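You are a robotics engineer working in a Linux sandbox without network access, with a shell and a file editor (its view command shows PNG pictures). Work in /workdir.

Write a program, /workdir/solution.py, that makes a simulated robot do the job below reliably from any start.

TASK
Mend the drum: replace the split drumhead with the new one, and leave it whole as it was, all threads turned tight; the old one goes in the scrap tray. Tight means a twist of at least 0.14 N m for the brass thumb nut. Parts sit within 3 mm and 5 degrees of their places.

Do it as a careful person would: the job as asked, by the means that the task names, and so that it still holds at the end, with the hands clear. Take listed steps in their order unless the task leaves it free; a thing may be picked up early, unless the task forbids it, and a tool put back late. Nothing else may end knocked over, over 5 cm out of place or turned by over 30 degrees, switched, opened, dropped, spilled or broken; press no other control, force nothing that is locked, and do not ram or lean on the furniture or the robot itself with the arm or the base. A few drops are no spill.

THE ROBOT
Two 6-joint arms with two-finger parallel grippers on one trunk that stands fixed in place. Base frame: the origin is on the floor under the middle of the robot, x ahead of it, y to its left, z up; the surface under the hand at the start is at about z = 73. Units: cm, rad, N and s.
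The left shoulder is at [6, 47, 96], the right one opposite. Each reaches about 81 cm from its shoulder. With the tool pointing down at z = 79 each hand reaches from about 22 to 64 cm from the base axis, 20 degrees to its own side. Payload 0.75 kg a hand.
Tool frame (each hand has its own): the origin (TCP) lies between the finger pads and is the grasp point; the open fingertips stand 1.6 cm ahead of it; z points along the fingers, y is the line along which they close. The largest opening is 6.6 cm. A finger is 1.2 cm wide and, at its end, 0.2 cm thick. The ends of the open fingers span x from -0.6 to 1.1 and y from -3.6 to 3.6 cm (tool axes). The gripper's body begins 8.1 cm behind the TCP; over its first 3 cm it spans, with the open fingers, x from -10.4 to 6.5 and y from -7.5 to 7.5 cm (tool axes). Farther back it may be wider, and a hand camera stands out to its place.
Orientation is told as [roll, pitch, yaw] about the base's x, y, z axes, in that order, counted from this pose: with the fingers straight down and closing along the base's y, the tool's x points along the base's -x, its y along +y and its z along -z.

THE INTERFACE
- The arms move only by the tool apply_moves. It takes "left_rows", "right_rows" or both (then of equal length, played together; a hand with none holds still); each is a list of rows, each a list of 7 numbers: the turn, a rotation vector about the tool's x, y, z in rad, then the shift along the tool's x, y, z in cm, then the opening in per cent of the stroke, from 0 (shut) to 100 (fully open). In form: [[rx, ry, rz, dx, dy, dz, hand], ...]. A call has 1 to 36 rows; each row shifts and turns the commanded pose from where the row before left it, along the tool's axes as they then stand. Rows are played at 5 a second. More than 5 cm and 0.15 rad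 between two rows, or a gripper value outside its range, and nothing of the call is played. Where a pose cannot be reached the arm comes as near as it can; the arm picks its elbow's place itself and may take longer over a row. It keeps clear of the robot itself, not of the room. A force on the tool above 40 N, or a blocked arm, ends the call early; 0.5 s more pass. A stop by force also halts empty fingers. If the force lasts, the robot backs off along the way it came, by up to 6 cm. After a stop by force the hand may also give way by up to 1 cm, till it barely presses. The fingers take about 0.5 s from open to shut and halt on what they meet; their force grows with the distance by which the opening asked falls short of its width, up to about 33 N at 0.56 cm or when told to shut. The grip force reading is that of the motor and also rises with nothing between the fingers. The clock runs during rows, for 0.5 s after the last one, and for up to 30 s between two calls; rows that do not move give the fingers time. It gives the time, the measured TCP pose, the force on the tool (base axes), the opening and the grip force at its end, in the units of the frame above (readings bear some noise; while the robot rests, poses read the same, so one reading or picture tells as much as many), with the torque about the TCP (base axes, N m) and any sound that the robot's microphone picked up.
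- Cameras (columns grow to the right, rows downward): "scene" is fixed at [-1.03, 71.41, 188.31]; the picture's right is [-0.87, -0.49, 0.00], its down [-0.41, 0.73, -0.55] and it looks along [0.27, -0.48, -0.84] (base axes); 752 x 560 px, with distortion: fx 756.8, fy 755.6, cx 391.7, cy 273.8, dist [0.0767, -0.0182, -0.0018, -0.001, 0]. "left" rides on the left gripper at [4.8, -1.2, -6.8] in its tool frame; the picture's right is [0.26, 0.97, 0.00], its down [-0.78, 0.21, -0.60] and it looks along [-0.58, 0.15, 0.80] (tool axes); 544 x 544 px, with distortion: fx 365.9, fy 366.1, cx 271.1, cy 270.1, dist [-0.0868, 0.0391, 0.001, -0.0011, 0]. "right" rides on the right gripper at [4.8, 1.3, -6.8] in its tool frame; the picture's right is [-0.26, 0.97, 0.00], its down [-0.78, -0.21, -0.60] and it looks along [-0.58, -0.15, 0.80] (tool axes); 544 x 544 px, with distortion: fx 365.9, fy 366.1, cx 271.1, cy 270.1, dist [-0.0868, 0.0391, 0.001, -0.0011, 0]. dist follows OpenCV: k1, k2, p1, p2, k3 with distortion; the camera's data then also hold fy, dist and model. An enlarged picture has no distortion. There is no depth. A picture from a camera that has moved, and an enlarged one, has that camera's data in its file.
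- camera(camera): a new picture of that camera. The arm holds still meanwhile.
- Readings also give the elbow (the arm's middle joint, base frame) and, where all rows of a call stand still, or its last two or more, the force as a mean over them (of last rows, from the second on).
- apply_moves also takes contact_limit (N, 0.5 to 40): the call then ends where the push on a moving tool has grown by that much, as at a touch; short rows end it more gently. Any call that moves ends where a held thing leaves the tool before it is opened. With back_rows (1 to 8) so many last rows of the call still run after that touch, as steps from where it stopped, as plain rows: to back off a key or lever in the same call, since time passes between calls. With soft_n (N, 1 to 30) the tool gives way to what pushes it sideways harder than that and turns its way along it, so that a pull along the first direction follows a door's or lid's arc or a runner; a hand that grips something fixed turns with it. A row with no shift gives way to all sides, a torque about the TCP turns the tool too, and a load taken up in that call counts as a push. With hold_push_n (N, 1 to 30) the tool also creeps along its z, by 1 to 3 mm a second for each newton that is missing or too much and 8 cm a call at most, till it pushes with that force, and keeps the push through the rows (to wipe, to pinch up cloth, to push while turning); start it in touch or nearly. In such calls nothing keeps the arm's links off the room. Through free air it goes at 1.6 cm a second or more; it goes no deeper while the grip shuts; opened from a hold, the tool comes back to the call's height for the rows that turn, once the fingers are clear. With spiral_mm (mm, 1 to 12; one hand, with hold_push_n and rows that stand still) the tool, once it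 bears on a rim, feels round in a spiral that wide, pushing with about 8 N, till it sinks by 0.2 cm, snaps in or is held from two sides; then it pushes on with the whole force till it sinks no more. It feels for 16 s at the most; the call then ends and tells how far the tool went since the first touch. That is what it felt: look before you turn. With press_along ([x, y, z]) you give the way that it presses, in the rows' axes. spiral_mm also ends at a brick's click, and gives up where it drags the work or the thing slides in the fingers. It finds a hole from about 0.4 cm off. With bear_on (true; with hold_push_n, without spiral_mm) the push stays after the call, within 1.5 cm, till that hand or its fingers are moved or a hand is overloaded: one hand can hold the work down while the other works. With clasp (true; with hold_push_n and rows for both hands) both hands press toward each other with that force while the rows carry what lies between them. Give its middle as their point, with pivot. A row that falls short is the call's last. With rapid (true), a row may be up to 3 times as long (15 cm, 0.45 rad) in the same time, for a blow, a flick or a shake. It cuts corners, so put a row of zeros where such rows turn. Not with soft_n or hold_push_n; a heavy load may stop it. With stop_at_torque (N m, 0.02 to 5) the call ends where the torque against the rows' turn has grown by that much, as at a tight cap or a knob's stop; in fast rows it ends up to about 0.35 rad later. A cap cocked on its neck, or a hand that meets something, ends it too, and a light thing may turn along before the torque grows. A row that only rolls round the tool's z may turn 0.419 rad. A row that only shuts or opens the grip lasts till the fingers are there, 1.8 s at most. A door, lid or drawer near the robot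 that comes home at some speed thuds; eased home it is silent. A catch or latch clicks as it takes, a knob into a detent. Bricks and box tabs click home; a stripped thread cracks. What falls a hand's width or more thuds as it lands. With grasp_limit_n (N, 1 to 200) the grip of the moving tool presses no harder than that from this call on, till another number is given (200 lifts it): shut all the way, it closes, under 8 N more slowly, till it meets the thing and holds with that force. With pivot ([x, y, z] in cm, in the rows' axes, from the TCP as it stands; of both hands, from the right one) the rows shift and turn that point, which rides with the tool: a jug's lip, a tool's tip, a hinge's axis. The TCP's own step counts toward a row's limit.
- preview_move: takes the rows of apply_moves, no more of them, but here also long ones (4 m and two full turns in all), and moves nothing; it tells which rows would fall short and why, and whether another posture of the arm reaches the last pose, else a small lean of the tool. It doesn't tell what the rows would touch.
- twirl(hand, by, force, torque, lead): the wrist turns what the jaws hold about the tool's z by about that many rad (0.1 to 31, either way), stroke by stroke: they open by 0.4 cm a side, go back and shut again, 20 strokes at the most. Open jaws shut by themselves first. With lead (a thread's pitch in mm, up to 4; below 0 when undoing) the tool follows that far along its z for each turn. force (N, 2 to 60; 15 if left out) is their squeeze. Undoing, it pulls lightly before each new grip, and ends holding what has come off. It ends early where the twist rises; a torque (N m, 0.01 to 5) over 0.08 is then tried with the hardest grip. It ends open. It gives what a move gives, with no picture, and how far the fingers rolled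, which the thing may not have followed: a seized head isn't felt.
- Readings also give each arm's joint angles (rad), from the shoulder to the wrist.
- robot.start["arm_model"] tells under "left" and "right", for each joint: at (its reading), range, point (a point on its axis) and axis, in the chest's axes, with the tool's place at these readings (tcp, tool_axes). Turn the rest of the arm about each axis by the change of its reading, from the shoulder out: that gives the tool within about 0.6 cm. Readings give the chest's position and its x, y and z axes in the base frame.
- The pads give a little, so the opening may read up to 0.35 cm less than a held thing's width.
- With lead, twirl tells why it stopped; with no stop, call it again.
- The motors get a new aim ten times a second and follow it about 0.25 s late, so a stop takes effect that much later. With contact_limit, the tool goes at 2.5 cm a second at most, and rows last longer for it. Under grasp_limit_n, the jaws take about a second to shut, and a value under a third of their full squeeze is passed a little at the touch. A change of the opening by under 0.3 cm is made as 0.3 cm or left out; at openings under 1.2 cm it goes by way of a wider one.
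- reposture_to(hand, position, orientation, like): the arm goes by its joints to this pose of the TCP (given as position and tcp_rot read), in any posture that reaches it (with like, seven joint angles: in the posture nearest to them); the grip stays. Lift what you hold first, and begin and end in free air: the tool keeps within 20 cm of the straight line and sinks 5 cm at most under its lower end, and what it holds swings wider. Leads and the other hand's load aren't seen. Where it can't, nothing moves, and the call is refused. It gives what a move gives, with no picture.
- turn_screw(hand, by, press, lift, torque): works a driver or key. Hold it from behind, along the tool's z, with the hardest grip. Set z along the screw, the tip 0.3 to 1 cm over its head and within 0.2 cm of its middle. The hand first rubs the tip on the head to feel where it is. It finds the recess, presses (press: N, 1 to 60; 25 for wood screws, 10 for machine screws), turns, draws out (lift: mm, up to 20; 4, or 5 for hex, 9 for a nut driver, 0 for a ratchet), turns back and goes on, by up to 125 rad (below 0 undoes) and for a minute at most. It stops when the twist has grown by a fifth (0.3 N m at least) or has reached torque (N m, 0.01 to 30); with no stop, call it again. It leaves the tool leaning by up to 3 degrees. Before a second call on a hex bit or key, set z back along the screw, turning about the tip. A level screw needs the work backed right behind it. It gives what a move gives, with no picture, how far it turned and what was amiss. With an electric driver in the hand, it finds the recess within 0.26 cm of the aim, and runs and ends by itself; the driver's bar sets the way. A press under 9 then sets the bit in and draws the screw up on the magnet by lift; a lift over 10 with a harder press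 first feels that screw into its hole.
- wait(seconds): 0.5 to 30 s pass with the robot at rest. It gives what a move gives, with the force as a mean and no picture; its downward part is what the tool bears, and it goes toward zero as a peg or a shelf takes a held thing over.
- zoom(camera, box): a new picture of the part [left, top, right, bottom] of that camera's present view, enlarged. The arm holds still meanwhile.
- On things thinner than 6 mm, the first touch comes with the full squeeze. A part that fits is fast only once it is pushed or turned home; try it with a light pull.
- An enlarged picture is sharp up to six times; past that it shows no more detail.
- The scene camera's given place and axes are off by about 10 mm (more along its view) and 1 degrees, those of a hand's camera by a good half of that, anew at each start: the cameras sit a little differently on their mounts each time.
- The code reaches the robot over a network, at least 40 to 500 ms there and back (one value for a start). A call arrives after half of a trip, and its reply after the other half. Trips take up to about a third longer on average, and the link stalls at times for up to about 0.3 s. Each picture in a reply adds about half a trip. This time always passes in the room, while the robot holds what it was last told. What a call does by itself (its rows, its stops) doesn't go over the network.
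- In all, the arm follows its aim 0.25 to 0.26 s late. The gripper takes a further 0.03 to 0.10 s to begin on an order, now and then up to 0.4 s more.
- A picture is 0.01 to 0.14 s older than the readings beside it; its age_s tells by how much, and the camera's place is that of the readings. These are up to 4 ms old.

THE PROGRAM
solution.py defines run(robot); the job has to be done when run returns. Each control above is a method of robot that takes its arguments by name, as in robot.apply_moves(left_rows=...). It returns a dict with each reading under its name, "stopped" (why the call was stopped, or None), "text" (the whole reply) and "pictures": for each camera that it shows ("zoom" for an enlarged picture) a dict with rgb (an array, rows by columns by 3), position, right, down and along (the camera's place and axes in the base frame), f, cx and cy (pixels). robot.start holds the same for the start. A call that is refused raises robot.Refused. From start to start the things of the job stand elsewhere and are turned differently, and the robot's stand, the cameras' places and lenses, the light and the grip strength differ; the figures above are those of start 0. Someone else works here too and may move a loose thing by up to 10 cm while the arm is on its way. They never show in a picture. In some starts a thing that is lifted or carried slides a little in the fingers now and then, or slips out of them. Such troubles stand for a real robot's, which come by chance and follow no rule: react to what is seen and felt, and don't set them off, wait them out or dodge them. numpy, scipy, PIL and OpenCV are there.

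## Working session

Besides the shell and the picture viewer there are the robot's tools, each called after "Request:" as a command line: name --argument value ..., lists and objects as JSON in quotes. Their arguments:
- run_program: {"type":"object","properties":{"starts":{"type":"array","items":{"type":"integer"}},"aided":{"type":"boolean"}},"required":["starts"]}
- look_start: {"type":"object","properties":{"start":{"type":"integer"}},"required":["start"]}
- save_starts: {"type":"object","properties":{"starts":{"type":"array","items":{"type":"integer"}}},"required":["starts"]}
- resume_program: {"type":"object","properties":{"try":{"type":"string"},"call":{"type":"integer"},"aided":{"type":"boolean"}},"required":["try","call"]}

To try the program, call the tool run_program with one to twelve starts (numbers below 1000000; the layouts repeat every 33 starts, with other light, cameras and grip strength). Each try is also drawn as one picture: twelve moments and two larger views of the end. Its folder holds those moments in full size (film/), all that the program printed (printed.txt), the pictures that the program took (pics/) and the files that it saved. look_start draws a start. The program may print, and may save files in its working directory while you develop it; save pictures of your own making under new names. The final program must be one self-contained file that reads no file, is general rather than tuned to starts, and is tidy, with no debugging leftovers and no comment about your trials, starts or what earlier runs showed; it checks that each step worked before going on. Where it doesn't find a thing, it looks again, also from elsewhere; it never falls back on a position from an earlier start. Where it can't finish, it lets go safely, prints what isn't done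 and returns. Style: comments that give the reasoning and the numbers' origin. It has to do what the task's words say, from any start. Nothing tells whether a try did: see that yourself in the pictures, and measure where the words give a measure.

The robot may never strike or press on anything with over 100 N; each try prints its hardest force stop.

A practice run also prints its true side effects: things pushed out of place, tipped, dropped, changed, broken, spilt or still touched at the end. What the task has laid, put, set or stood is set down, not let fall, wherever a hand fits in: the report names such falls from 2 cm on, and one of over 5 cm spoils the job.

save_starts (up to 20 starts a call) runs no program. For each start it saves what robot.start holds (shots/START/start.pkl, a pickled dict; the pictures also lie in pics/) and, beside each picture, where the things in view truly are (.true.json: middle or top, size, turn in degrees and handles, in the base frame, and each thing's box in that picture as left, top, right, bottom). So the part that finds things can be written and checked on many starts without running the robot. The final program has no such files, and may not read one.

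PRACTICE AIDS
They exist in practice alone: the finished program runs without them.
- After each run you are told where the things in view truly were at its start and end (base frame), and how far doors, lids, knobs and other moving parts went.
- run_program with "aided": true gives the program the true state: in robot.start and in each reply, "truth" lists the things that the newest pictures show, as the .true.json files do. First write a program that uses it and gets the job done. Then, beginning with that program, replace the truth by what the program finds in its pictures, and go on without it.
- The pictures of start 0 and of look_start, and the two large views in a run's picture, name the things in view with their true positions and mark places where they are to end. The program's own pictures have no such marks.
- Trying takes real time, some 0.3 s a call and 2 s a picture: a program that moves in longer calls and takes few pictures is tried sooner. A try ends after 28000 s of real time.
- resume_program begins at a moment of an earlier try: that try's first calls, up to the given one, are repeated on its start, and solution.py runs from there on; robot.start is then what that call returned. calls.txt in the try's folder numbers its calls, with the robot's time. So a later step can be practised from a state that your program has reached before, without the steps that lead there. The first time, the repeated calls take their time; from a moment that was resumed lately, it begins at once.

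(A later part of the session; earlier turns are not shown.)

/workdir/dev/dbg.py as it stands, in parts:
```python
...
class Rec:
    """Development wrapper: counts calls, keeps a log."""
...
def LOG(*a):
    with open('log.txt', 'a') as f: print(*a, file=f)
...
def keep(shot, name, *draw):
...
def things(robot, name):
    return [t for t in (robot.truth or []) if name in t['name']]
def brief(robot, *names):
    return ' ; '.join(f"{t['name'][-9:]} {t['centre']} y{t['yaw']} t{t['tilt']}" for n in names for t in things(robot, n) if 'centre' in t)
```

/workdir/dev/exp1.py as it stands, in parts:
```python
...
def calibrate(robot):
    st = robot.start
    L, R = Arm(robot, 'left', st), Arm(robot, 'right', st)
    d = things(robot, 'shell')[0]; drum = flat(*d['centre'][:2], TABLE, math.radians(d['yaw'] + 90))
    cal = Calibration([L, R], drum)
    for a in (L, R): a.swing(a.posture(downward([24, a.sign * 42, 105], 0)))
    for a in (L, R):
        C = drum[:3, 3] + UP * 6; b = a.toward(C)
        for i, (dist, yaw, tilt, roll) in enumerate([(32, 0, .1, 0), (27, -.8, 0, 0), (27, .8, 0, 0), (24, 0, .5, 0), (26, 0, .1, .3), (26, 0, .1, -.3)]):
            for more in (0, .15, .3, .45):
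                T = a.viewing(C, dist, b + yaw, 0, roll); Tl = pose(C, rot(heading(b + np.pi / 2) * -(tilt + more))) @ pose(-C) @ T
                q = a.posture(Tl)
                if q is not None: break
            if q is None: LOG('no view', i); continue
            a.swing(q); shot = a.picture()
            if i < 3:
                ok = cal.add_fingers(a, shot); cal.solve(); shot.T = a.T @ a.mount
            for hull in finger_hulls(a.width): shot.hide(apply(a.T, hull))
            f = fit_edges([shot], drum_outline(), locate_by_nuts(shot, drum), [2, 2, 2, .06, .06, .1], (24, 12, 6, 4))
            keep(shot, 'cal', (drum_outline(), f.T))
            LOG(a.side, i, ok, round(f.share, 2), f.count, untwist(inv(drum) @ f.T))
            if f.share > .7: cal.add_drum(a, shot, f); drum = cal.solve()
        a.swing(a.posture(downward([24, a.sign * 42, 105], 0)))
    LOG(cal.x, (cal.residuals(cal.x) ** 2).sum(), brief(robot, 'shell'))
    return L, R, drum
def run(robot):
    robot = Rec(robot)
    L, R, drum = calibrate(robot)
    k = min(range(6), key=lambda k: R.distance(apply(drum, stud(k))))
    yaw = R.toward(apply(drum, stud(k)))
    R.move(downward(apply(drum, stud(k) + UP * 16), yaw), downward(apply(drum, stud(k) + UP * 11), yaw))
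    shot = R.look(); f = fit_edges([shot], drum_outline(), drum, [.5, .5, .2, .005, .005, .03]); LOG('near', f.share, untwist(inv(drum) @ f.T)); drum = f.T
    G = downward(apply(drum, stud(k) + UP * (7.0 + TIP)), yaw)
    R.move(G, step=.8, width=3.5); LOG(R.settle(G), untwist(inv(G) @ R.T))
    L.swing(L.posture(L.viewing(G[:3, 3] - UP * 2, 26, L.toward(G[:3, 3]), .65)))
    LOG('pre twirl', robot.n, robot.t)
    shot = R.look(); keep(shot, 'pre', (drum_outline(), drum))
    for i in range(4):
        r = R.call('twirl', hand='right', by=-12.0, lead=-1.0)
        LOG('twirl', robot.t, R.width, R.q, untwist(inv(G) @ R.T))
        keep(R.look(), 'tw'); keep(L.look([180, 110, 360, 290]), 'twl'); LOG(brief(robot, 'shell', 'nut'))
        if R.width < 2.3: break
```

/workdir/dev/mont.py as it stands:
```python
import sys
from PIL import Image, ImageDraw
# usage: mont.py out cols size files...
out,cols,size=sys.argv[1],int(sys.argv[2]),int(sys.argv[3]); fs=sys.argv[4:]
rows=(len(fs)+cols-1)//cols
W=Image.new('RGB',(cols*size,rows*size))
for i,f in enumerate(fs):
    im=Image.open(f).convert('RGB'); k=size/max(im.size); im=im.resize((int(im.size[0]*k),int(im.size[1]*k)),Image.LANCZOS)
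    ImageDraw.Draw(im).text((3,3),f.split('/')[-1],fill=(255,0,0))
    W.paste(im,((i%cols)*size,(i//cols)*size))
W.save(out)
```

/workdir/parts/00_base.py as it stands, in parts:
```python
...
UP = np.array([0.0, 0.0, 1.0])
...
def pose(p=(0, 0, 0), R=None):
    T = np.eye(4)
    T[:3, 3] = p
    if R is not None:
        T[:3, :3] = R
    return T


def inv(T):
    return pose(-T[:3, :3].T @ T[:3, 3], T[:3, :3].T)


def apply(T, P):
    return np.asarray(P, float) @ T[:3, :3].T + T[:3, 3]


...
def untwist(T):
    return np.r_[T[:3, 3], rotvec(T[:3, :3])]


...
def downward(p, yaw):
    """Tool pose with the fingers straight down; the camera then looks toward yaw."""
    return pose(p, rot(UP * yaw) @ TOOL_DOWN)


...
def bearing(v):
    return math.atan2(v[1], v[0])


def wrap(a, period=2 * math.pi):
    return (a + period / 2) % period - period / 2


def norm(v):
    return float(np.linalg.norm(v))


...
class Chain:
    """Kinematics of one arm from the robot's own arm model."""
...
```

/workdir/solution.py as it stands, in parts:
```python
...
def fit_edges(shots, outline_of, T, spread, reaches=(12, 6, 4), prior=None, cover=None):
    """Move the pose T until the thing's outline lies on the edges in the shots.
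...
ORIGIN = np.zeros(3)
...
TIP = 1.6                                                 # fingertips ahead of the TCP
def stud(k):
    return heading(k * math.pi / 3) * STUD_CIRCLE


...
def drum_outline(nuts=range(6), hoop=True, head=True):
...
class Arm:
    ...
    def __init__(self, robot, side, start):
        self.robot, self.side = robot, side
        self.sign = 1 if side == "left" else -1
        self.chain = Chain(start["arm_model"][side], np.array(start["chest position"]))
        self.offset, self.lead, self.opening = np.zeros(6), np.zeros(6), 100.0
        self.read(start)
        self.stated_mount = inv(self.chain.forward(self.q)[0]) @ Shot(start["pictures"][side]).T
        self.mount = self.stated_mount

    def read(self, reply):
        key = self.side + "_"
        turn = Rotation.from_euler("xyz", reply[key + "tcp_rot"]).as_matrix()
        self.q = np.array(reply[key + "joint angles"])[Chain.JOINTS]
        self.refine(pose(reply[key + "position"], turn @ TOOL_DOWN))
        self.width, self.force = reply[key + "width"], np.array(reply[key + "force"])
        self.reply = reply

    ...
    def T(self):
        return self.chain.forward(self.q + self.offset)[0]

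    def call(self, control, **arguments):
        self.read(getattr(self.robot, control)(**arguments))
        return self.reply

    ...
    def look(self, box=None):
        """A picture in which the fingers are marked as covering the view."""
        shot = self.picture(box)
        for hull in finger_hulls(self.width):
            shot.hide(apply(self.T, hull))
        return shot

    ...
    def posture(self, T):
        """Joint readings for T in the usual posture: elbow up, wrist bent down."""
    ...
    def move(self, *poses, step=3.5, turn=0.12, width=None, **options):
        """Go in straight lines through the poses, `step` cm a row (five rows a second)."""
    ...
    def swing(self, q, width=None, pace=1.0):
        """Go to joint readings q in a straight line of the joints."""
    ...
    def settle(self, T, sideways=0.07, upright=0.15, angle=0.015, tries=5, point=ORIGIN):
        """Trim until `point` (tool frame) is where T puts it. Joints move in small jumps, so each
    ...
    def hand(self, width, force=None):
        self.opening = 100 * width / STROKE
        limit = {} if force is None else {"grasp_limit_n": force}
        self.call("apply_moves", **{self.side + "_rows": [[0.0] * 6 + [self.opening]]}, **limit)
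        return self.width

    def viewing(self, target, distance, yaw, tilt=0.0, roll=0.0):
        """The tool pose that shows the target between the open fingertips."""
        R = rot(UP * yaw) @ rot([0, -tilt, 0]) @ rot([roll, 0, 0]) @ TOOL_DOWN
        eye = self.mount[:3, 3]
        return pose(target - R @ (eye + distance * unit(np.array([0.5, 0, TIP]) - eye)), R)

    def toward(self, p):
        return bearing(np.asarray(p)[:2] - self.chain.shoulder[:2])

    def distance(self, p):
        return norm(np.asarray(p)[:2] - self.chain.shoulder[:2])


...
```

```bash
cd /workdir; tail -n +14 runs/009_start3/log.txt | cut -c1-700; cat runs/009_start3/calls.txt | tail -14 | cut -c1-250; ls runs/009_start3; python3 dev/mont.py dev/m0.png 3 500 runs/009_start3/k01[3-9]*.png runs/009_start3/k02*.png
```

```text
    -0.668    -0.4       0.798     0.003    -0.008     0.005    44.202    -7.79  -1112.061] 31.928465367153656 rum shell [44.1, -7.5, 76.2] y-86.0 t0
near 0.8985074626865671 [ 0.014 -0.02   0.038  0.003 -0.001  0.001]
True [ 0.062  0.027  0.128  0.001 -0.003  0.002]
pre twirl 34 62.2
   call 36 twirl | the grip shut on nothing | fingers rolled: -2.653 / strokes: 4 / stopped: the grip shut on nothing
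twirl 142.0 0.0 [ 0.737  0.596  1.632 -0.002  0.916 -3.057] [-0.406  0.114  2.413 -0.009  0.019 -3.031]
rum shell [45.5, -5.3, 76.2] y-81.0 t0 ; thumb nut [52.1, -13.3, 79.5] y-81.0 t0 ; thumb nut [55.8, -3.6, 79.5] y-81.0 t0 ; thumb nut [49.2, 4.4, 79.5] y-81.0 t0 ; thumb nut [39.0, 2.7, 79.5] y-81.0 t0 ; thumb nut [35.3, -7.0, 79.5] y-81.0 t0 ; thumb nut [41.9, -15.0, 79.6] y48.0 t0
25 45.5 s camera
26 47.9 s apply_moves
27 48.1 s camera
28 51.7 s apply_moves
29 54.8 s apply_moves
30 55.0 s camera
31 56.5 s apply_moves
32 57.5 s apply_moves
33 58.4 s apply_moves
34 62.2 s apply_moves
35 62.4 s camera
36 142.0 s twirl
37 142.2 s camera
38 142.5 s zoom
calls.txt
film
film.png
k001_cal.pkl
k001_cal.png
k002_cal.pkl
k002_cal.png
k003_cal.pkl
k003_cal.png
k004_cal.pkl
k004_cal.png
k005_cal.pkl
k005_cal.png
k006_cal.pkl
k006_cal.png
k007_cal.pkl
k007_cal.png
k008_cal.pkl
k008_cal.png
k009_cal.pkl
k009_cal.png
k010_cal.pkl
k010_cal.png
k011_cal.pkl
k011_cal.png
k012_cal.pkl
k012_cal.png
k013_pre.pkl
k013_pre.png
k014_tw.pkl
k014_tw.png
k015_twl.pkl
k015_twl.png
log.txt
pics
printed.txt
solution.pyTraceback (most recent call last):
  File "/workdir/dev/mont.py", line 8, in <module>
    im=Image.open(f).convert('RGB'); k=size/max(im.size); im=im.resize((int(im.size[0]*k),int(im.size[1]*k)),Image.LANCZOS)
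       ~~~~~~~~~~^^^
    fp = builtins.open(filename, "rb")
FileNotFoundError: [Errno 2] No such file or directory: 'runs/009_start3/k02*.png'
```

```bash
cd /workdir; python3 dev/mont.py dev/m0.png 3 520 runs/009_start3/k01[3-5]*.png; ls runs/009_start3/film
```

```text
00_0s.png
01_5s.png
02_12s.png
03_19s.png
04_24s.png
05_31s.png
06_39s.png
07_45s.png
08_52s.png
09_57s.png
10_142s.png
11_143s.png
```

View /workdir/runs/009_start3/film.png

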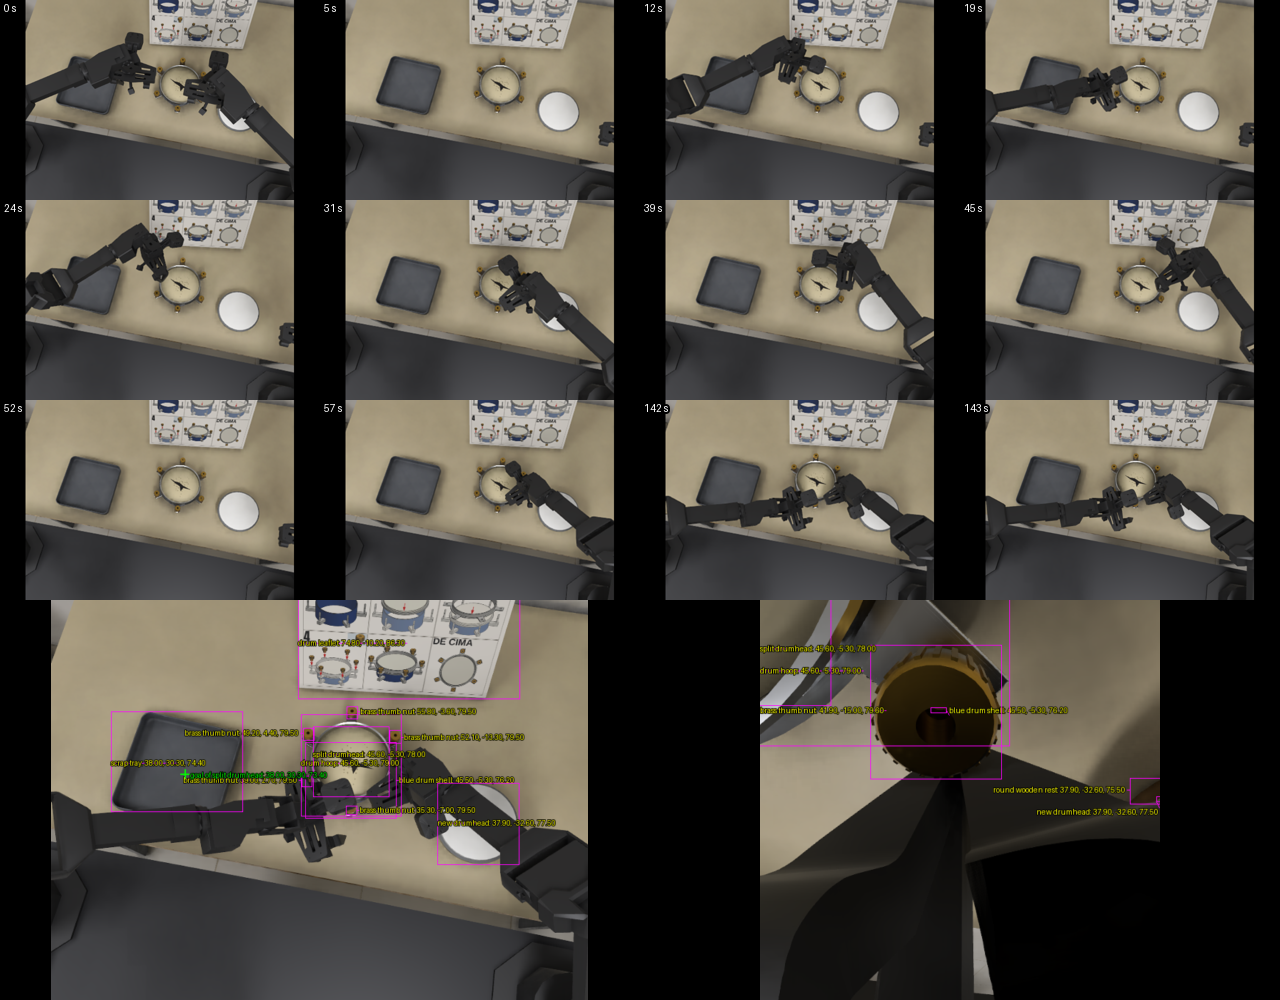

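View /workdir/dev/m0.png

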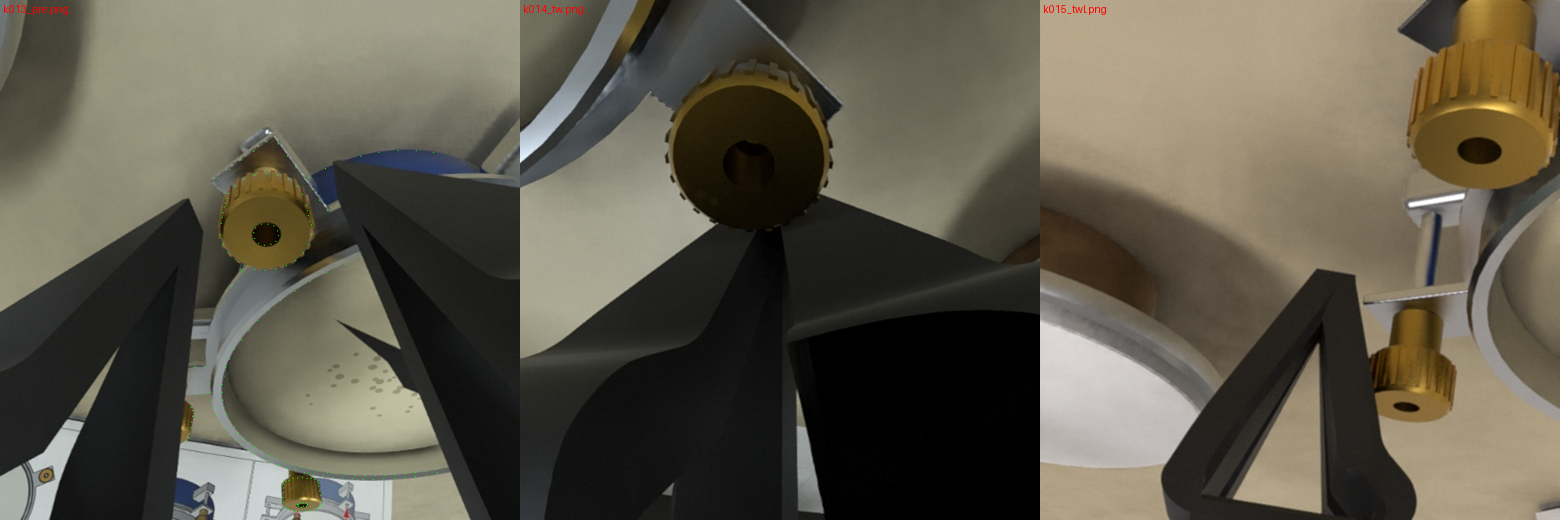

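```bash
cd /workdir; cat >> dev/dbg.py <<'EOF'
import types, base64, zlib
def _register():
    m = types.ModuleType(__name__); m.__dict__.update(globals()); sys.modules[__name__] = m
def checkpoint(robot, state, note=''):
    _register()
    pickle.dump((state, robot.n), open(f'ck{robot.n:04d}.pkl', 'wb'))
    LOG('== checkpoint', robot.n, 't', robot.t, note)
def restore(robot):
    _register()
    state, n = pickle.loads(zlib.decompress(base64.b64decode(CK)))
    return Rec(robot, n), state
EOF
cat > dev/build.py <<'EOF'
import sys,glob,base64,zlib
# usage: build.py [dev files...] [checkpoint.pkl]
src=''.join(open(f).read() for f in sorted(glob.glob('/workdir/parts/*.py')))
args=sys.argv[1:]
if args:
    ck=[a for a in args if a.endswith('.pkl')]
    src+=open('/workdir/dev/dbg.py').read()
    src+='\nCK = %r\n'%(base64.b64encode(zlib.compress(open(ck[0],'rb').read())) if ck else None)
    src+=''.join(open(a).read() for a in args if a.endswith('.py'))
compile(src,'solution.py','exec')
open('/workdir/solution.py','w').write(src)
EOF
python3 - <<'EOF'
import re
s=open('/workdir/dev/exp1.py').read()
s=s[:s.index('def run(robot)')].replace("math.radians(d['yaw'] + 90)","wrap(math.radians(d['yaw'] + 90), math.pi/3)")
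open('/workdir/dev/exp1.py','w').write(s)
s=open('/workdir/parts/30_calib.py').read()
print(s.count('x_scale'))
exec(open('/workdir/parts/00_base.py').read())
import pickle
d=pickle.load(open('/workdir/shots/3/start.pkl','rb'))
for side in('left','right'):
    c=Chain(d['arm_model'][side],np.array(d['chest position'])); print(c.limits, c.axes.round(3), c.points.round(2), c.tool.round(3),sep='\n')
EOF
cat > dev/exp2.py <<'EOF'
def spin(a, angle, per=0.41, dz=0.0, **opt):
    n = int(abs(angle) / per - 1e-9) + 1
    return a.call('apply_moves', **{a.side + '_rows': [[0, 0, angle / n, 0, 0, dz / n, a.opening]] * n}, **opt)
def st(a, G):
    r = a.reply; s = a.side + '_'
    return f"t{r['time_s']} q6 {a.q[5]:.3f} w{a.width} gf{r[s+'gripper_force']} F{r[s+'force']} M{r[s+'moment']} e{(a.T[:3,3]-G[:3,3])} tilt{np.cross(G[:3,2],a.T[:3,2])[:2]}"
def run(robot):
    if CK:
        robot, (L, R, drum) = restore(robot); L.robot = R.robot = robot
    else:
        robot = Rec(robot)
        L, R, drum = calibrate(robot)
        checkpoint(robot, (L, R, drum))
    k = min(range(6), key=lambda k: R.distance(apply(drum, stud(k))))
    yaw = R.toward(apply(drum, stud(k)))
    R.move(downward(apply(drum, stud(k) + UP * 16), yaw), downward(apply(drum, stud(k) + UP * 11), yaw))
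    shot = R.look(); f = fit_edges([shot], drum_outline(), drum, [.5, .5, .2, .005, .005, .03]); LOG('near', f.share, untwist(inv(drum) @ f.T)); drum = f.T
    R.hand(3.2)
    LOG('free spin'); G = R.T
    for a in (-.2, -.05, -.05, .2, .05, .05): spin(R, a); LOG(a, st(R, G))
    spin(R, 2.9 - R.q[5]); LOG(st(R, G))
    G = pose(apply(drum, stud(k) + UP * (7.0 + TIP)), downward(ORIGIN, bearing(R.T[:3, 0]) + np.pi)[:3, :3])
    R.move(G, step=.8); LOG(R.settle(G), untwist(inv(G) @ R.T))
    L.swing(L.posture(L.viewing(G[:3, 3] - UP * 2, 30, L.toward(G[:3, 3]), .8)))
    checkpoint(robot, (L, R, drum))
    def tr():
        keep(L.look([200, 130, 340, 270]), 'twl'); LOG('      ', brief(robot, 'shell'), [(t['centre'], t['yaw']) for t in things(robot, 'nut') if norm(np.array(t['centre'][:2]) - G[:2, 3]) < 4])
    tr()
    R.hand(0, 15); LOG('grip', st(R, G)); tr()
    for i in range(12):
        spin(R, -0.03 if i < 6 else -.1); LOG(st(R, G))
    tr()
    for i in range(7):
        spin(R, -2.9 - R.q[5]); LOG('turned', st(R, G)); tr()
        R.hand(3.2); LOG('open  ', st(R, G))
        spin(R, 2.9 - R.q[5]); LOG('back  ', st(R, G))
        keep(R.look(), 'tw')
        checkpoint(robot, (L, R, drum))
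        if i == 3: break
        R.hand(0, 15); LOG('grip  ', st(R, G))
EOF
python3 dev/build.py dev/exp1.py dev/exp2.py
```

```text
1
[[-3.05433  3.05433]
 [-1.81514  1.22173]
 [ 0.03491  3.10669]
 [-3.05433  3.05433]
 [-1.8326   2.19911]
 [-3.05433  3.05433]]
[[ 0.     0.    -1.   ]
 [ 0.81   0.586  0.   ]
 [ 0.81   0.586  0.   ]
 [-0.586  0.81  -0.024]
 [ 0.81   0.586 -0.001]
 [ 0.012 -0.015  1.   ]]
[[  6.    46.99  91.18]
 [  6.    46.99  95.99]
 [ 17.02  31.76 120.12]
 [ 28.74  15.56 120.6 ]
 [ 34.59   7.46 120.85]
 [ 34.47   7.62 110.37]]
[[-1.0000e+00  4.0000e-03 -1.1000e-02  3.4360e+01]
 [ 3.0000e-03  1.0000e+00  1.5000e-02  7.7600e+00]
 [ 1.1000e-02  1.5000e-02 -1.0000e+00  1.0087e+02]
 [ 0.0000e+00  0.0000e+00  0.0000e+00  1.0000e+00]]
[[-3.05433  3.05433]
 [-1.81514  1.22173]
 [ 0.03491  3.10669]
 [-3.05433  3.05433]
 [-1.8326   2.19911]
 [-3.05433  3.05433]]
[[ 0.     0.     1.   ]
 [-0.772  0.636  0.   ]
 [-0.772  0.636  0.   ]
 [ 0.635  0.771 -0.042]
 [-0.772  0.636  0.   ]
 [-0.011 -0.012 -1.   ]]
[[  6.   -47.01  91.19]
 [  6.   -47.01  95.99]
 [ 12.49 -39.13 124.82]
 [ 25.19 -23.71 123.99]
 [ 31.55 -16.   123.57]
 [ 31.43 -16.13 113.1 ]]
[[-1.000e+00 -4.000e-03 -1.000e-02  3.134e+01]
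 [-3.000e-03  1.000e+00 -1.300e-02 -1.625e+01]
 [ 1.000e-02 -1.200e-02 -1.000e+00  1.036e+02]
 [ 0.000e+00  0.000e+00  0.000e+00  1.000e+00]]
```

Request:
run_program --starts '[3]' --aided true

```text
start 3: the program crashed; ended at 67 s after 41 calls; force stops 0; side effects: none; picture: runs/010_start3/film.png
truly, at the start (base frame, cm): blue drum shell middle [44.1, -7.5, 76.2], turned -86.0 degrees; drum hoop middle [44.1, -7.5, 79.0], turned -86.0 degrees; new drumhead middle [37.9, -32.6, 77.5], turned -115.0 degrees; brass thumb nut middle [49.9, -16.1, 79.5], turned -86.0 degrees; brass thumb nut middle [54.4, -6.8, 79.5], turned -86.0 degrees; brass thumb nut middle [48.6, 1.8, 79.5], turned -86.0 degrees; brass thumb nut middle [38.2, 1.1, 79.5], turned -86.0 degrees; brass thumb nut middle [33.7, -8.2, 79.5], turned -86.0 degrees; brass thumb nut middle [39.5, -16.9, 79.5], turned -86.0 degrees; split drumhead middle [44.1, -7.5, 78.0], turned -86.0 degrees; drum scrap top [38.0, 30.3, 73.4], turned -92.0 degrees; scrap tray middle [38.0, 30.3, 74.4], turned -92.0 degrees
truly, at the end (base frame, cm): blue drum shell middle [44.1, -7.5, 76.2], turned -86.0 degrees; drum hoop middle [44.1, -7.5, 79.0], turned -86.0 degrees; new drumhead middle [37.9, -32.6, 77.5], turned -115.0 degrees; brass thumb nut middle [49.9, -16.1, 79.5], turned -86.0 degrees; brass thumb nut middle [54.4, -6.8, 79.5], turned -86.0 degrees; brass thumb nut middle [48.6, 1.8, 79.5], turned -86.0 degrees; brass thumb nut middle [38.2, 1.1, 79.5], turned -86.0 degrees; brass thumb nut middle [33.7, -8.2, 79.5], turned -86.0 degrees; brass thumb nut middle [39.5, -16.9, 79.5], turned -86.0 degrees; split drumhead middle [44.1, -7.5, 78.0], turned -86.0 degrees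; drum scrap top [38.0, 30.3, 73.4], turned -92.0 degrees; round wooden rest middle [37.9, -32.6, 75.5], turned -115.0 degrees; drum leaflet middle [74.8, -10.2, 86.3], turned -83.0 degrees; scrap tray middle [38.0, 30.3, 74.4], turned -92.0 degrees
Traceback (most recent call last):
  File "solution.py", line 799, in run
    L.swing(L.posture(L.viewing(G[:3, 3] - UP * 2, 30, L.toward(G[:3, 3]), .8)))
    ~~~~~~~^^^^^^^^^^^^^^^^^^^^^^^^^^^^^^^^^^^^^^^^^^^^^^^^^^^^^^^^^^^^^^^^^^^^^
  File "solution.py", line 584, in swing
    travel = norm(self.chain.forward(q)[0][:3, 3] - self.chain.forward(start)[0][:3, 3])
                  ~~~~~~~~~~~~~~~~~~^^^
  File "solution.py", line 107, in forward
    R = R @ rot(self.axes[i] * (q[i] - self.rest[i]))
                                ~^^^
TypeError: 'NoneType' object is not subscriptable
```

```bash
cd /workdir; tail -n +14 runs/010_start3/log.txt | cut -c1-300; sed -i 's/UP \* 2, 30, L.toward(G\[:3, 3\]), .8)/UP * 2, 27, L.toward(G[:3, 3]), .7)/' dev/exp2.py; python3 dev/build.py dev/exp1.py dev/exp2.py runs/010_start3/ck0028.pkl
```

```text
== checkpoint 28 t 51.5 
near 0.8958333333333334 [-0.008 -0.002  0.057  0.001 -0.001 -0.001]
free spin
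-0.2 t57.1 q6 -0.244 w3.2 gf0.1 F[1.8, 1.5, 2.3] M[-0.16, 0.16, 0.02] e[-0.02 -0.03 -0.04] tilt[-0.  0.]
-0.05 t58.0 q6 -0.301 w3.2 gf0.1 F[3.7, 2.6, 1.3] M[-0.23, 0.18, 0.02] e[-0.14  -0.099 -0.18 ] tilt[-0.003  0.004]
-0.05 t59.0 q6 -0.345 w3.2 gf0.1 F[0.0, 0.6, 1.8] M[-0.02, -0.13, 0.08] e[-0.15  -0.119 -0.189] tilt[-0.004  0.004]
0.2 t59.9 q6 -0.161 w3.2 gf0.1 F[1.2, 0.6, 1.2] M[-0.13, 0.03, 0.02] e[-0.16  -0.12  -0.199] tilt[-0.004  0.005]
0.05 t60.9 q6 -0.104 w3.2 gf0.1 F[-1.1, -1.4, 1.8] M[0.06, -0.1, 0.01] e[-0.19  -0.169 -0.229] tilt[-0.005  0.004]
0.05 t61.8 q6 -0.056 w3.2 gf0.1 F[-1.0, -1.1, 0.2] M[0.02, -0.19, 0.07] e[-0.23 -0.13 -0.23] tilt[-0.004  0.007]
t64.2 q6 2.900 w3.2 gf0.1 F[-2.9, -2.3, 1.3] M[0.05, -0.09, -0.03] e[-0.231 -0.149 -0.259] tilt[-0.006  0.007]
True [-0.047  0.013 -0.041 -0.002  0.001 -0.004]
```

Request:
resume_program --try "010_start3" --call 28 --aided true

```text
start 3: the program ran to its end; ended at 128 s after 52 calls; force stops 0; side effects: none; picture: runs/011_start3/film.png
truly, at the start (base frame, cm): blue drum shell middle [44.1, -7.5, 76.2], turned -86.0 degrees; drum hoop middle [44.1, -7.5, 79.0], turned -86.0 degrees; new drumhead middle [37.9, -32.6, 77.5], turned -115.0 degrees; brass thumb nut middle [49.9, -16.1, 79.5], turned -86.0 degrees; brass thumb nut middle [54.4, -6.8, 79.5], turned -86.0 degrees; brass thumb nut middle [48.6, 1.8, 79.5], turned -86.0 degrees; brass thumb nut middle [38.2, 1.1, 79.5], turned -86.0 degrees; brass thumb nut middle [33.7, -8.2, 79.5], turned -86.0 degrees; brass thumb nut middle [39.5, -16.9, 79.5], turned -86.0 degrees; split drumhead middle [44.1, -7.5, 78.0], turned -86.0 degrees; drum scrap top [38.0, 30.3, 73.4], turned -92.0 degrees; scrap tray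 middle [38.0, 30.3, 74.4], turned -92.0 degrees
truly, at the end (base frame, cm): blue drum shell middle [44.0, -7.5, 76.2], turned -86.0 degrees; drum hoop middle [44.0, -7.5, 79.0], turned -86.0 degrees; new drumhead middle [37.9, -32.6, 77.5], turned -115.0 degrees; brass thumb nut middle [49.8, -16.2, 79.5], turned -86.0 degrees; brass thumb nut middle [54.4, -6.9, 79.5], turned -86.0 degrees; brass thumb nut middle [48.6, 1.8, 79.5], turned -86.0 degrees; brass thumb nut middle [38.3, 1.2, 79.5], turned -86.0 degrees; brass thumb nut middle [33.6, -8.1, 79.5], turned -86.0 degrees; brass thumb nut middle [39.4, -16.8, 79.9], turned 131.0 degrees; split drumhead middle [44.0, -7.5, 78.0], turned -86.0 degrees; drum scrap top [38.0, 30.3, 73.4], turned -92.0 degrees; round wooden rest middle [37.9, -32.6, 75.5], turned -115.0 degrees; drum leaflet middle [74.8, -10.2, 86.3], turned -83.0 degrees; scrap tray middle [38.0, 30.3, 74.4], turned -92.0 degrees
```

```bash
cd /workdir; cat runs/011_start3/log.txt | cut -c1-300; python3 dev/mont.py dev/m0.png 4 380 runs/011_start3/k0*.png
```

```text
near 0.8955223880597015 [-0.006 -0.016  0.059  0.002 -0.002  0.   ]
free spin
-0.2 t57.1 q6 -0.245 w3.2 gf0.1 F[2.9, 1.3, 2.0] M[-0.13, 0.05, 0.03] e[-0.04 -0.03 -0.06] tilt[0.001 0.002]
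-0.05 t58.0 q6 -0.298 w3.2 gf0.1 F[3.5, 3.2, 2.5] M[-0.26, 0.17, 0.06] e[-0.09 -0.08 -0.11] tilt[-0.003  0.003]
-0.05 t59.1 q6 -0.348 w3.2 gf0.0 F[1.6, 1.1, 2.7] M[-0.15, 0.05, 0.04] e[-0.11 -0.1  -0.13] tilt[-0.002  0.004]
0.2 t60.0 q6 -0.150 w3.2 gf0.0 F[-1.7, -2.3, 2.1] M[0.15, -0.08, -0.05] e[-0.111 -0.12  -0.15 ] tilt[-0.002  0.003]
0.05 t60.9 q6 -0.101 w3.2 gf0.1 F[-0.4, -0.3, 1.8] M[-0.01, -0.08, 0.07] e[-0.13 -0.12 -0.16] tilt[-0.003  0.003]
0.05 t61.9 q6 -0.055 w3.2 gf0.0 F[1.0, 1.3, 1.2] M[-0.09, -0.03, 0.08] e[-0.151 -0.109 -0.17 ] tilt[-0.002  0.004]
t64.2 q6 2.904 w3.2 gf0.0 F[-2.6, -3.0, 1.4] M[0.25, -0.15, -0.08] e[-0.191 -0.119 -0.2  ] tilt[-0.004  0.007]
True [ 0.016  0.054 -0.028 -0.     0.003 -0.005]
== checkpoint 41 t 70.0 
       rum shell [44.1, -7.5, 76.2] y-86.0 t0 [([39.5, -16.9, 79.5], -86.0)]
grip t71.9 q6 2.903 w2.08 gf12.5 F[0.6, -0.4, 4.2] M[-0.2, 0.15, -0.03] e[-0.017 -0.06  -0.081] tilt[-0.001  0.002]
       rum shell [44.0, -7.5, 76.2] y-86.0 t0 [([39.5, -16.9, 79.5], -86.0)]
t73.2 q6 2.888 w2.08 gf12.6 F[-2.9, -2.7, 2.4] M[-0.06, -0.07, -0.13] e[-0.008 -0.06  -0.082] tilt[0.001 0.001]
t74.1 q6 2.861 w2.1 gf12.8 F[-3.2, -2.7, 3.9] M[-0.13, -0.1, -0.13] e[-0.008 -0.06  -0.082] tilt[0.001 0.002]
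t75.0 q6 2.827 w2.12 gf13.2 F[1.0, -1.3, 4.4] M[-0.17, 0.04, -0.07] e[-0.008 -0.061 -0.092] tilt[0.002 0.004]
t76.0 q6 2.796 w2.12 gf13.6 F[0.9, -1.5, 3.2] M[-0.08, -0.1, -0.11] e[-0.008 -0.061 -0.092] tilt[0.001 0.003]
t76.9 q6 2.764 w2.12 gf13.3 F[-3.3, -3.1, 3.0] M[-0.08, -0.09, -0.1] e[-0.009 -0.061 -0.102] tilt[0.003 0.003]
t77.8 q6 2.732 w2.12 gf13.7 F[0.9, 0.4, 3.9] M[-0.18, 0.03, -0.08] e[-0.009 -0.061 -0.102] tilt[0.003 0.004]
t78.8 q6 2.631 w2.12 gf13.4 F[-1.4, -2.8, 3.0] M[-0.06, -0.13, -0.05] e[-0.008 -0.05  -0.111] tilt[ 0. -0.]
t79.7 q6 2.524 w2.08 gf12.8 F[-0.5, -1.3, 2.5] M[0.01, -0.14, 0.01] e[-0.008 -0.05  -0.111] tilt[-0.     0.001]
t80.6 q6 2.441 w2.08 gf12.6 F[-3.0, -3.2, 1.9] M[0.08, -0.23, -0.13] e[-0.008 -0.04  -0.132] tilt[0.001 0.002]
t81.6 q6 2.347 w2.06 gf16.1 F[-3.5, -3.2, 1.5] M[0.1, -0.27, -0.17] e[-0.008 -0.041 -0.132] tilt[0.002 0.003]
t82.5 q6 2.252 w2.06 gf15.9 F[-0.4, -0.3, 3.7] M[-0.01, 0.08, -0.25] e[-0.008 -0.03  -0.131] tilt[ 0. -0.]
t83.5 q6 2.139 w2.06 gf16.3 F[-0.4, 0.0, 3.3] M[-0.03, -0.18, -0.11] e[ 0.002 -0.041 -0.132] tilt[0.002 0.002]
       rum shell [44.0, -7.5, 76.2] y-86.0 t0 [([39.5, -16.9, 79.5], -72.0)]
turned t87.3 q6 -2.912 w2.06 gf16.0 F[0.0, 0.6, 5.9] M[0.13, -0.25, 0.04] e[-0.016 -0.01  -0.031] tilt[-0.002  0.001]
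       rum shell [44.0, -7.5, 76.2] y-86.0 t0 [([39.5, -16.9, 79.6], -142.0)]
open   t88.8 q6 -2.915 w3.16 gf0.1 F[0.9, 0.8, 3.2] M[-0.22, 0.12, 0.04] e[-0.037 -0.    -0.041] tilt[0.    0.002]
back   t92.5 q6 2.896 w3.16 gf0.1 F[-0.6, -0.1, 2.1] M[-0.05, 0.13, 0.01] e[-0.077  0.03  -0.092] tilt[0.001 0.002]
== checkpoint 62 t 92.5 
grip   t94.4 q6 2.899 w2.06 gf12.5 F[-2.9, -2.7, 2.6] M[0.07, -0.18, 0.03] e[-0.057  0.01  -0.101] tilt[-0.001  0.002]
turned t98.1 q6 -2.891 w2.06 gf12.5 F[0.6, 0.1, 6.3] M[-0.2, 0.02, 0.01] e[-0.036  0.02  -0.041] tilt[-0.001  0.001]
       rum shell [44.0, -7.5, 76.2] y-86.0 t0 [([39.4, -16.8, 79.7], -170.0)]
open   t100.2 q6 -2.895 w3.16 gf0.0 F[-1.1, -0.1, 0.7] M[0.05, 0.02, -0.09] e[-0.036  0.02  -0.041] tilt[-0.002  0.001]
back   t103.9 q6 2.896 w3.16 gf0.0 F[0.5, -0.3, 2.5] M[-0.15, 0.19, -0.01] e[-0.067  0.07  -0.131] tilt[ 0. -0.]
== checkpoint 68 t 103.9 
grip   t105.8 q6 2.897 w2.06 gf12.3 F[-0.1, -0.9, 4.0] M[-0.16, 0.05, 0.01] e[-0.067  0.06  -0.151] tilt[0.001 0.001]
turned t109.5 q6 -2.888 w2.06 gf12.7 F[0.9, 0.6, 6.2] M[-0.31, 0.19, 0.0] e[-0.056  0.05  -0.091] tilt[-0.002  0.001]
       rum shell [44.0, -7.5, 76.2] y-86.0 t0 [([39.4, -16.8, 79.8], 162.0)]
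open   t111.6 q6 -2.890 w3.16 gf0.1 F[0.2, -1.0, 0.1] M[0.06, 0.05, -0.06] e[-0.056  0.05  -0.081] tilt[-0.002  0.001]
back   t115.3 q6 2.882 w3.16 gf0.1 F[2.5, 1.2, 2.1] M[-0.13, 0.19, -0.01] e[-0.077  0.06  -0.131] tilt[-0.     0.003]
== checkpoint 74 t 115.3 
grip   t117.3 q6 2.891 w2.08 gf12.6 F[-0.8, -1.3, 3.2] M[-0.05, -0.07, 0.02] e[-0.087  0.05  -0.141] tilt[-0.001  0.002]
turned t121.6 q6 -2.899 w2.06 gf15.9 F[-1.9, -1.1, 4.9] M[-0.07, -0.15, 0.01] e[-0.067  0.04  -0.092] tilt[0.001 0.002]
       rum shell [44.0, -7.5, 76.2] y-86.0 t0 [([39.4, -16.8, 79.9], 132.0)]
open   t123.5 q6 -2.899 w3.16 gf0.1 F[-0.2, 0.1, -0.3] M[0.11, 0.04, -0.05] e[-0.067  0.05  -0.082] tilt[0.001 0.002]
back   t127.3 q6 2.893 w3.16 gf0.1 F[1.3, -0.6, 2.4] M[-0.09, 0.11, 0.05] e[-0.077  0.07  -0.151] tilt[0.001 0.001]
== checkpoint 80 t 127.3 
```

```bash
cd /workdir; python3 - <<'EOF'
s=open('dev/exp2.py').read()
open('dev/expu.py','w').write(s[:s.index('def run(robot)')])
EOF
cat > dev/exp3.py <<'EOF'
def run(robot):
    robot, (L, R, drum) = restore(robot); L.robot = R.robot = robot
    k = min(range(6), key=lambda k: R.distance(apply(drum, stud(k))))
    G = pose(apply(drum, stud(k) + UP * (7.0 + TIP)), R.T[:3,:3])
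    def tr():
        keep(L.look([220, 130, 340, 250]), 'twl'); LOG('      ', brief(robot, 'shell'), [(t['centre'], t['yaw'], t['tilt']) for t in things(robot, 'nut') if norm(np.array(t['centre'][:2]) - G[:2, 3]) < 4])
    for i in range(8):
        R.hand(0, 15); LOG('grip  ', st(R, G))
        spin(R, 0 - R.q[5]); LOG('half  ', st(R, G)); tr()
        spin(R, -2.9 - R.q[5]); LOG('turned', st(R, G)); tr()
        checkpoint(robot, (L, R, drum))
        R.hand(3.2); LOG('open  ', st(R, G))
        spin(R, 2.9 - R.q[5]); LOG('back  ', st(R, G)); tr()
        if not [t for t in things(robot, 'nut') if norm(np.array(t['centre'][:2]) - G[:2, 3]) < 1]: break
EOF
python3 dev/build.py dev/expu.py dev/exp3.py runs/011_start3/ck0080.pkl
```

```text
(no output)
```

Request:
resume_program --try "011_start3" --call 80 --aided true

```text
start 3: the program ran to its end; ended at 228 s after 64 calls; force stops 0; side effects: none; picture: runs/012_start3/film.png
truly, at the start (base frame, cm): blue drum shell middle [44.1, -7.5, 76.2], turned -86.0 degrees; drum hoop middle [44.1, -7.5, 79.0], turned -86.0 degrees; new drumhead middle [37.9, -32.6, 77.5], turned -115.0 degrees; brass thumb nut middle [49.9, -16.1, 79.5], turned -86.0 degrees; brass thumb nut middle [54.4, -6.8, 79.5], turned -86.0 degrees; brass thumb nut middle [48.6, 1.8, 79.5], turned -86.0 degrees; brass thumb nut middle [38.2, 1.1, 79.5], turned -86.0 degrees; brass thumb nut middle [33.7, -8.2, 79.5], turned -86.0 degrees; brass thumb nut middle [39.5, -16.9, 79.5], turned -86.0 degrees; split drumhead middle [44.1, -7.5, 78.0], turned -86.0 degrees; drum scrap top [38.0, 30.3, 73.4], turned -92.0 degrees; scrap tray middle [38.0, 30.3, 74.4], turned -92.0 degrees
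truly, at the end (base frame, cm): blue drum shell middle [44.0, -7.5, 76.2], turned -87.0 degrees; drum hoop middle [44.0, -7.5, 79.0], turned -87.0 degrees; new drumhead middle [37.9, -32.6, 77.5], turned -115.0 degrees; brass thumb nut middle [49.7, -16.2, 79.5], turned -87.0 degrees; brass thumb nut middle [54.4, -6.9, 79.5], turned -87.0 degrees; brass thumb nut middle [48.7, 1.8, 79.5], turned -87.0 degrees; brass thumb nut middle [38.3, 1.2, 79.5], turned -87.0 degrees; brass thumb nut middle [33.6, -8.1, 79.5], turned -87.0 degrees; brass thumb nut middle [39.3, -16.8, 80.1], turned -100.0 degrees; split drumhead middle [44.0, -7.5, 78.0], turned -87.0 degrees; drum scrap top [38.0, 30.3, 73.4], turned -92.0 degrees; drum leaflet middle [74.8, -10.2, 86.3], turned -83.0 degrees; scrap tray middle [38.0, 30.3, 74.4], turned -92.0 degrees
```

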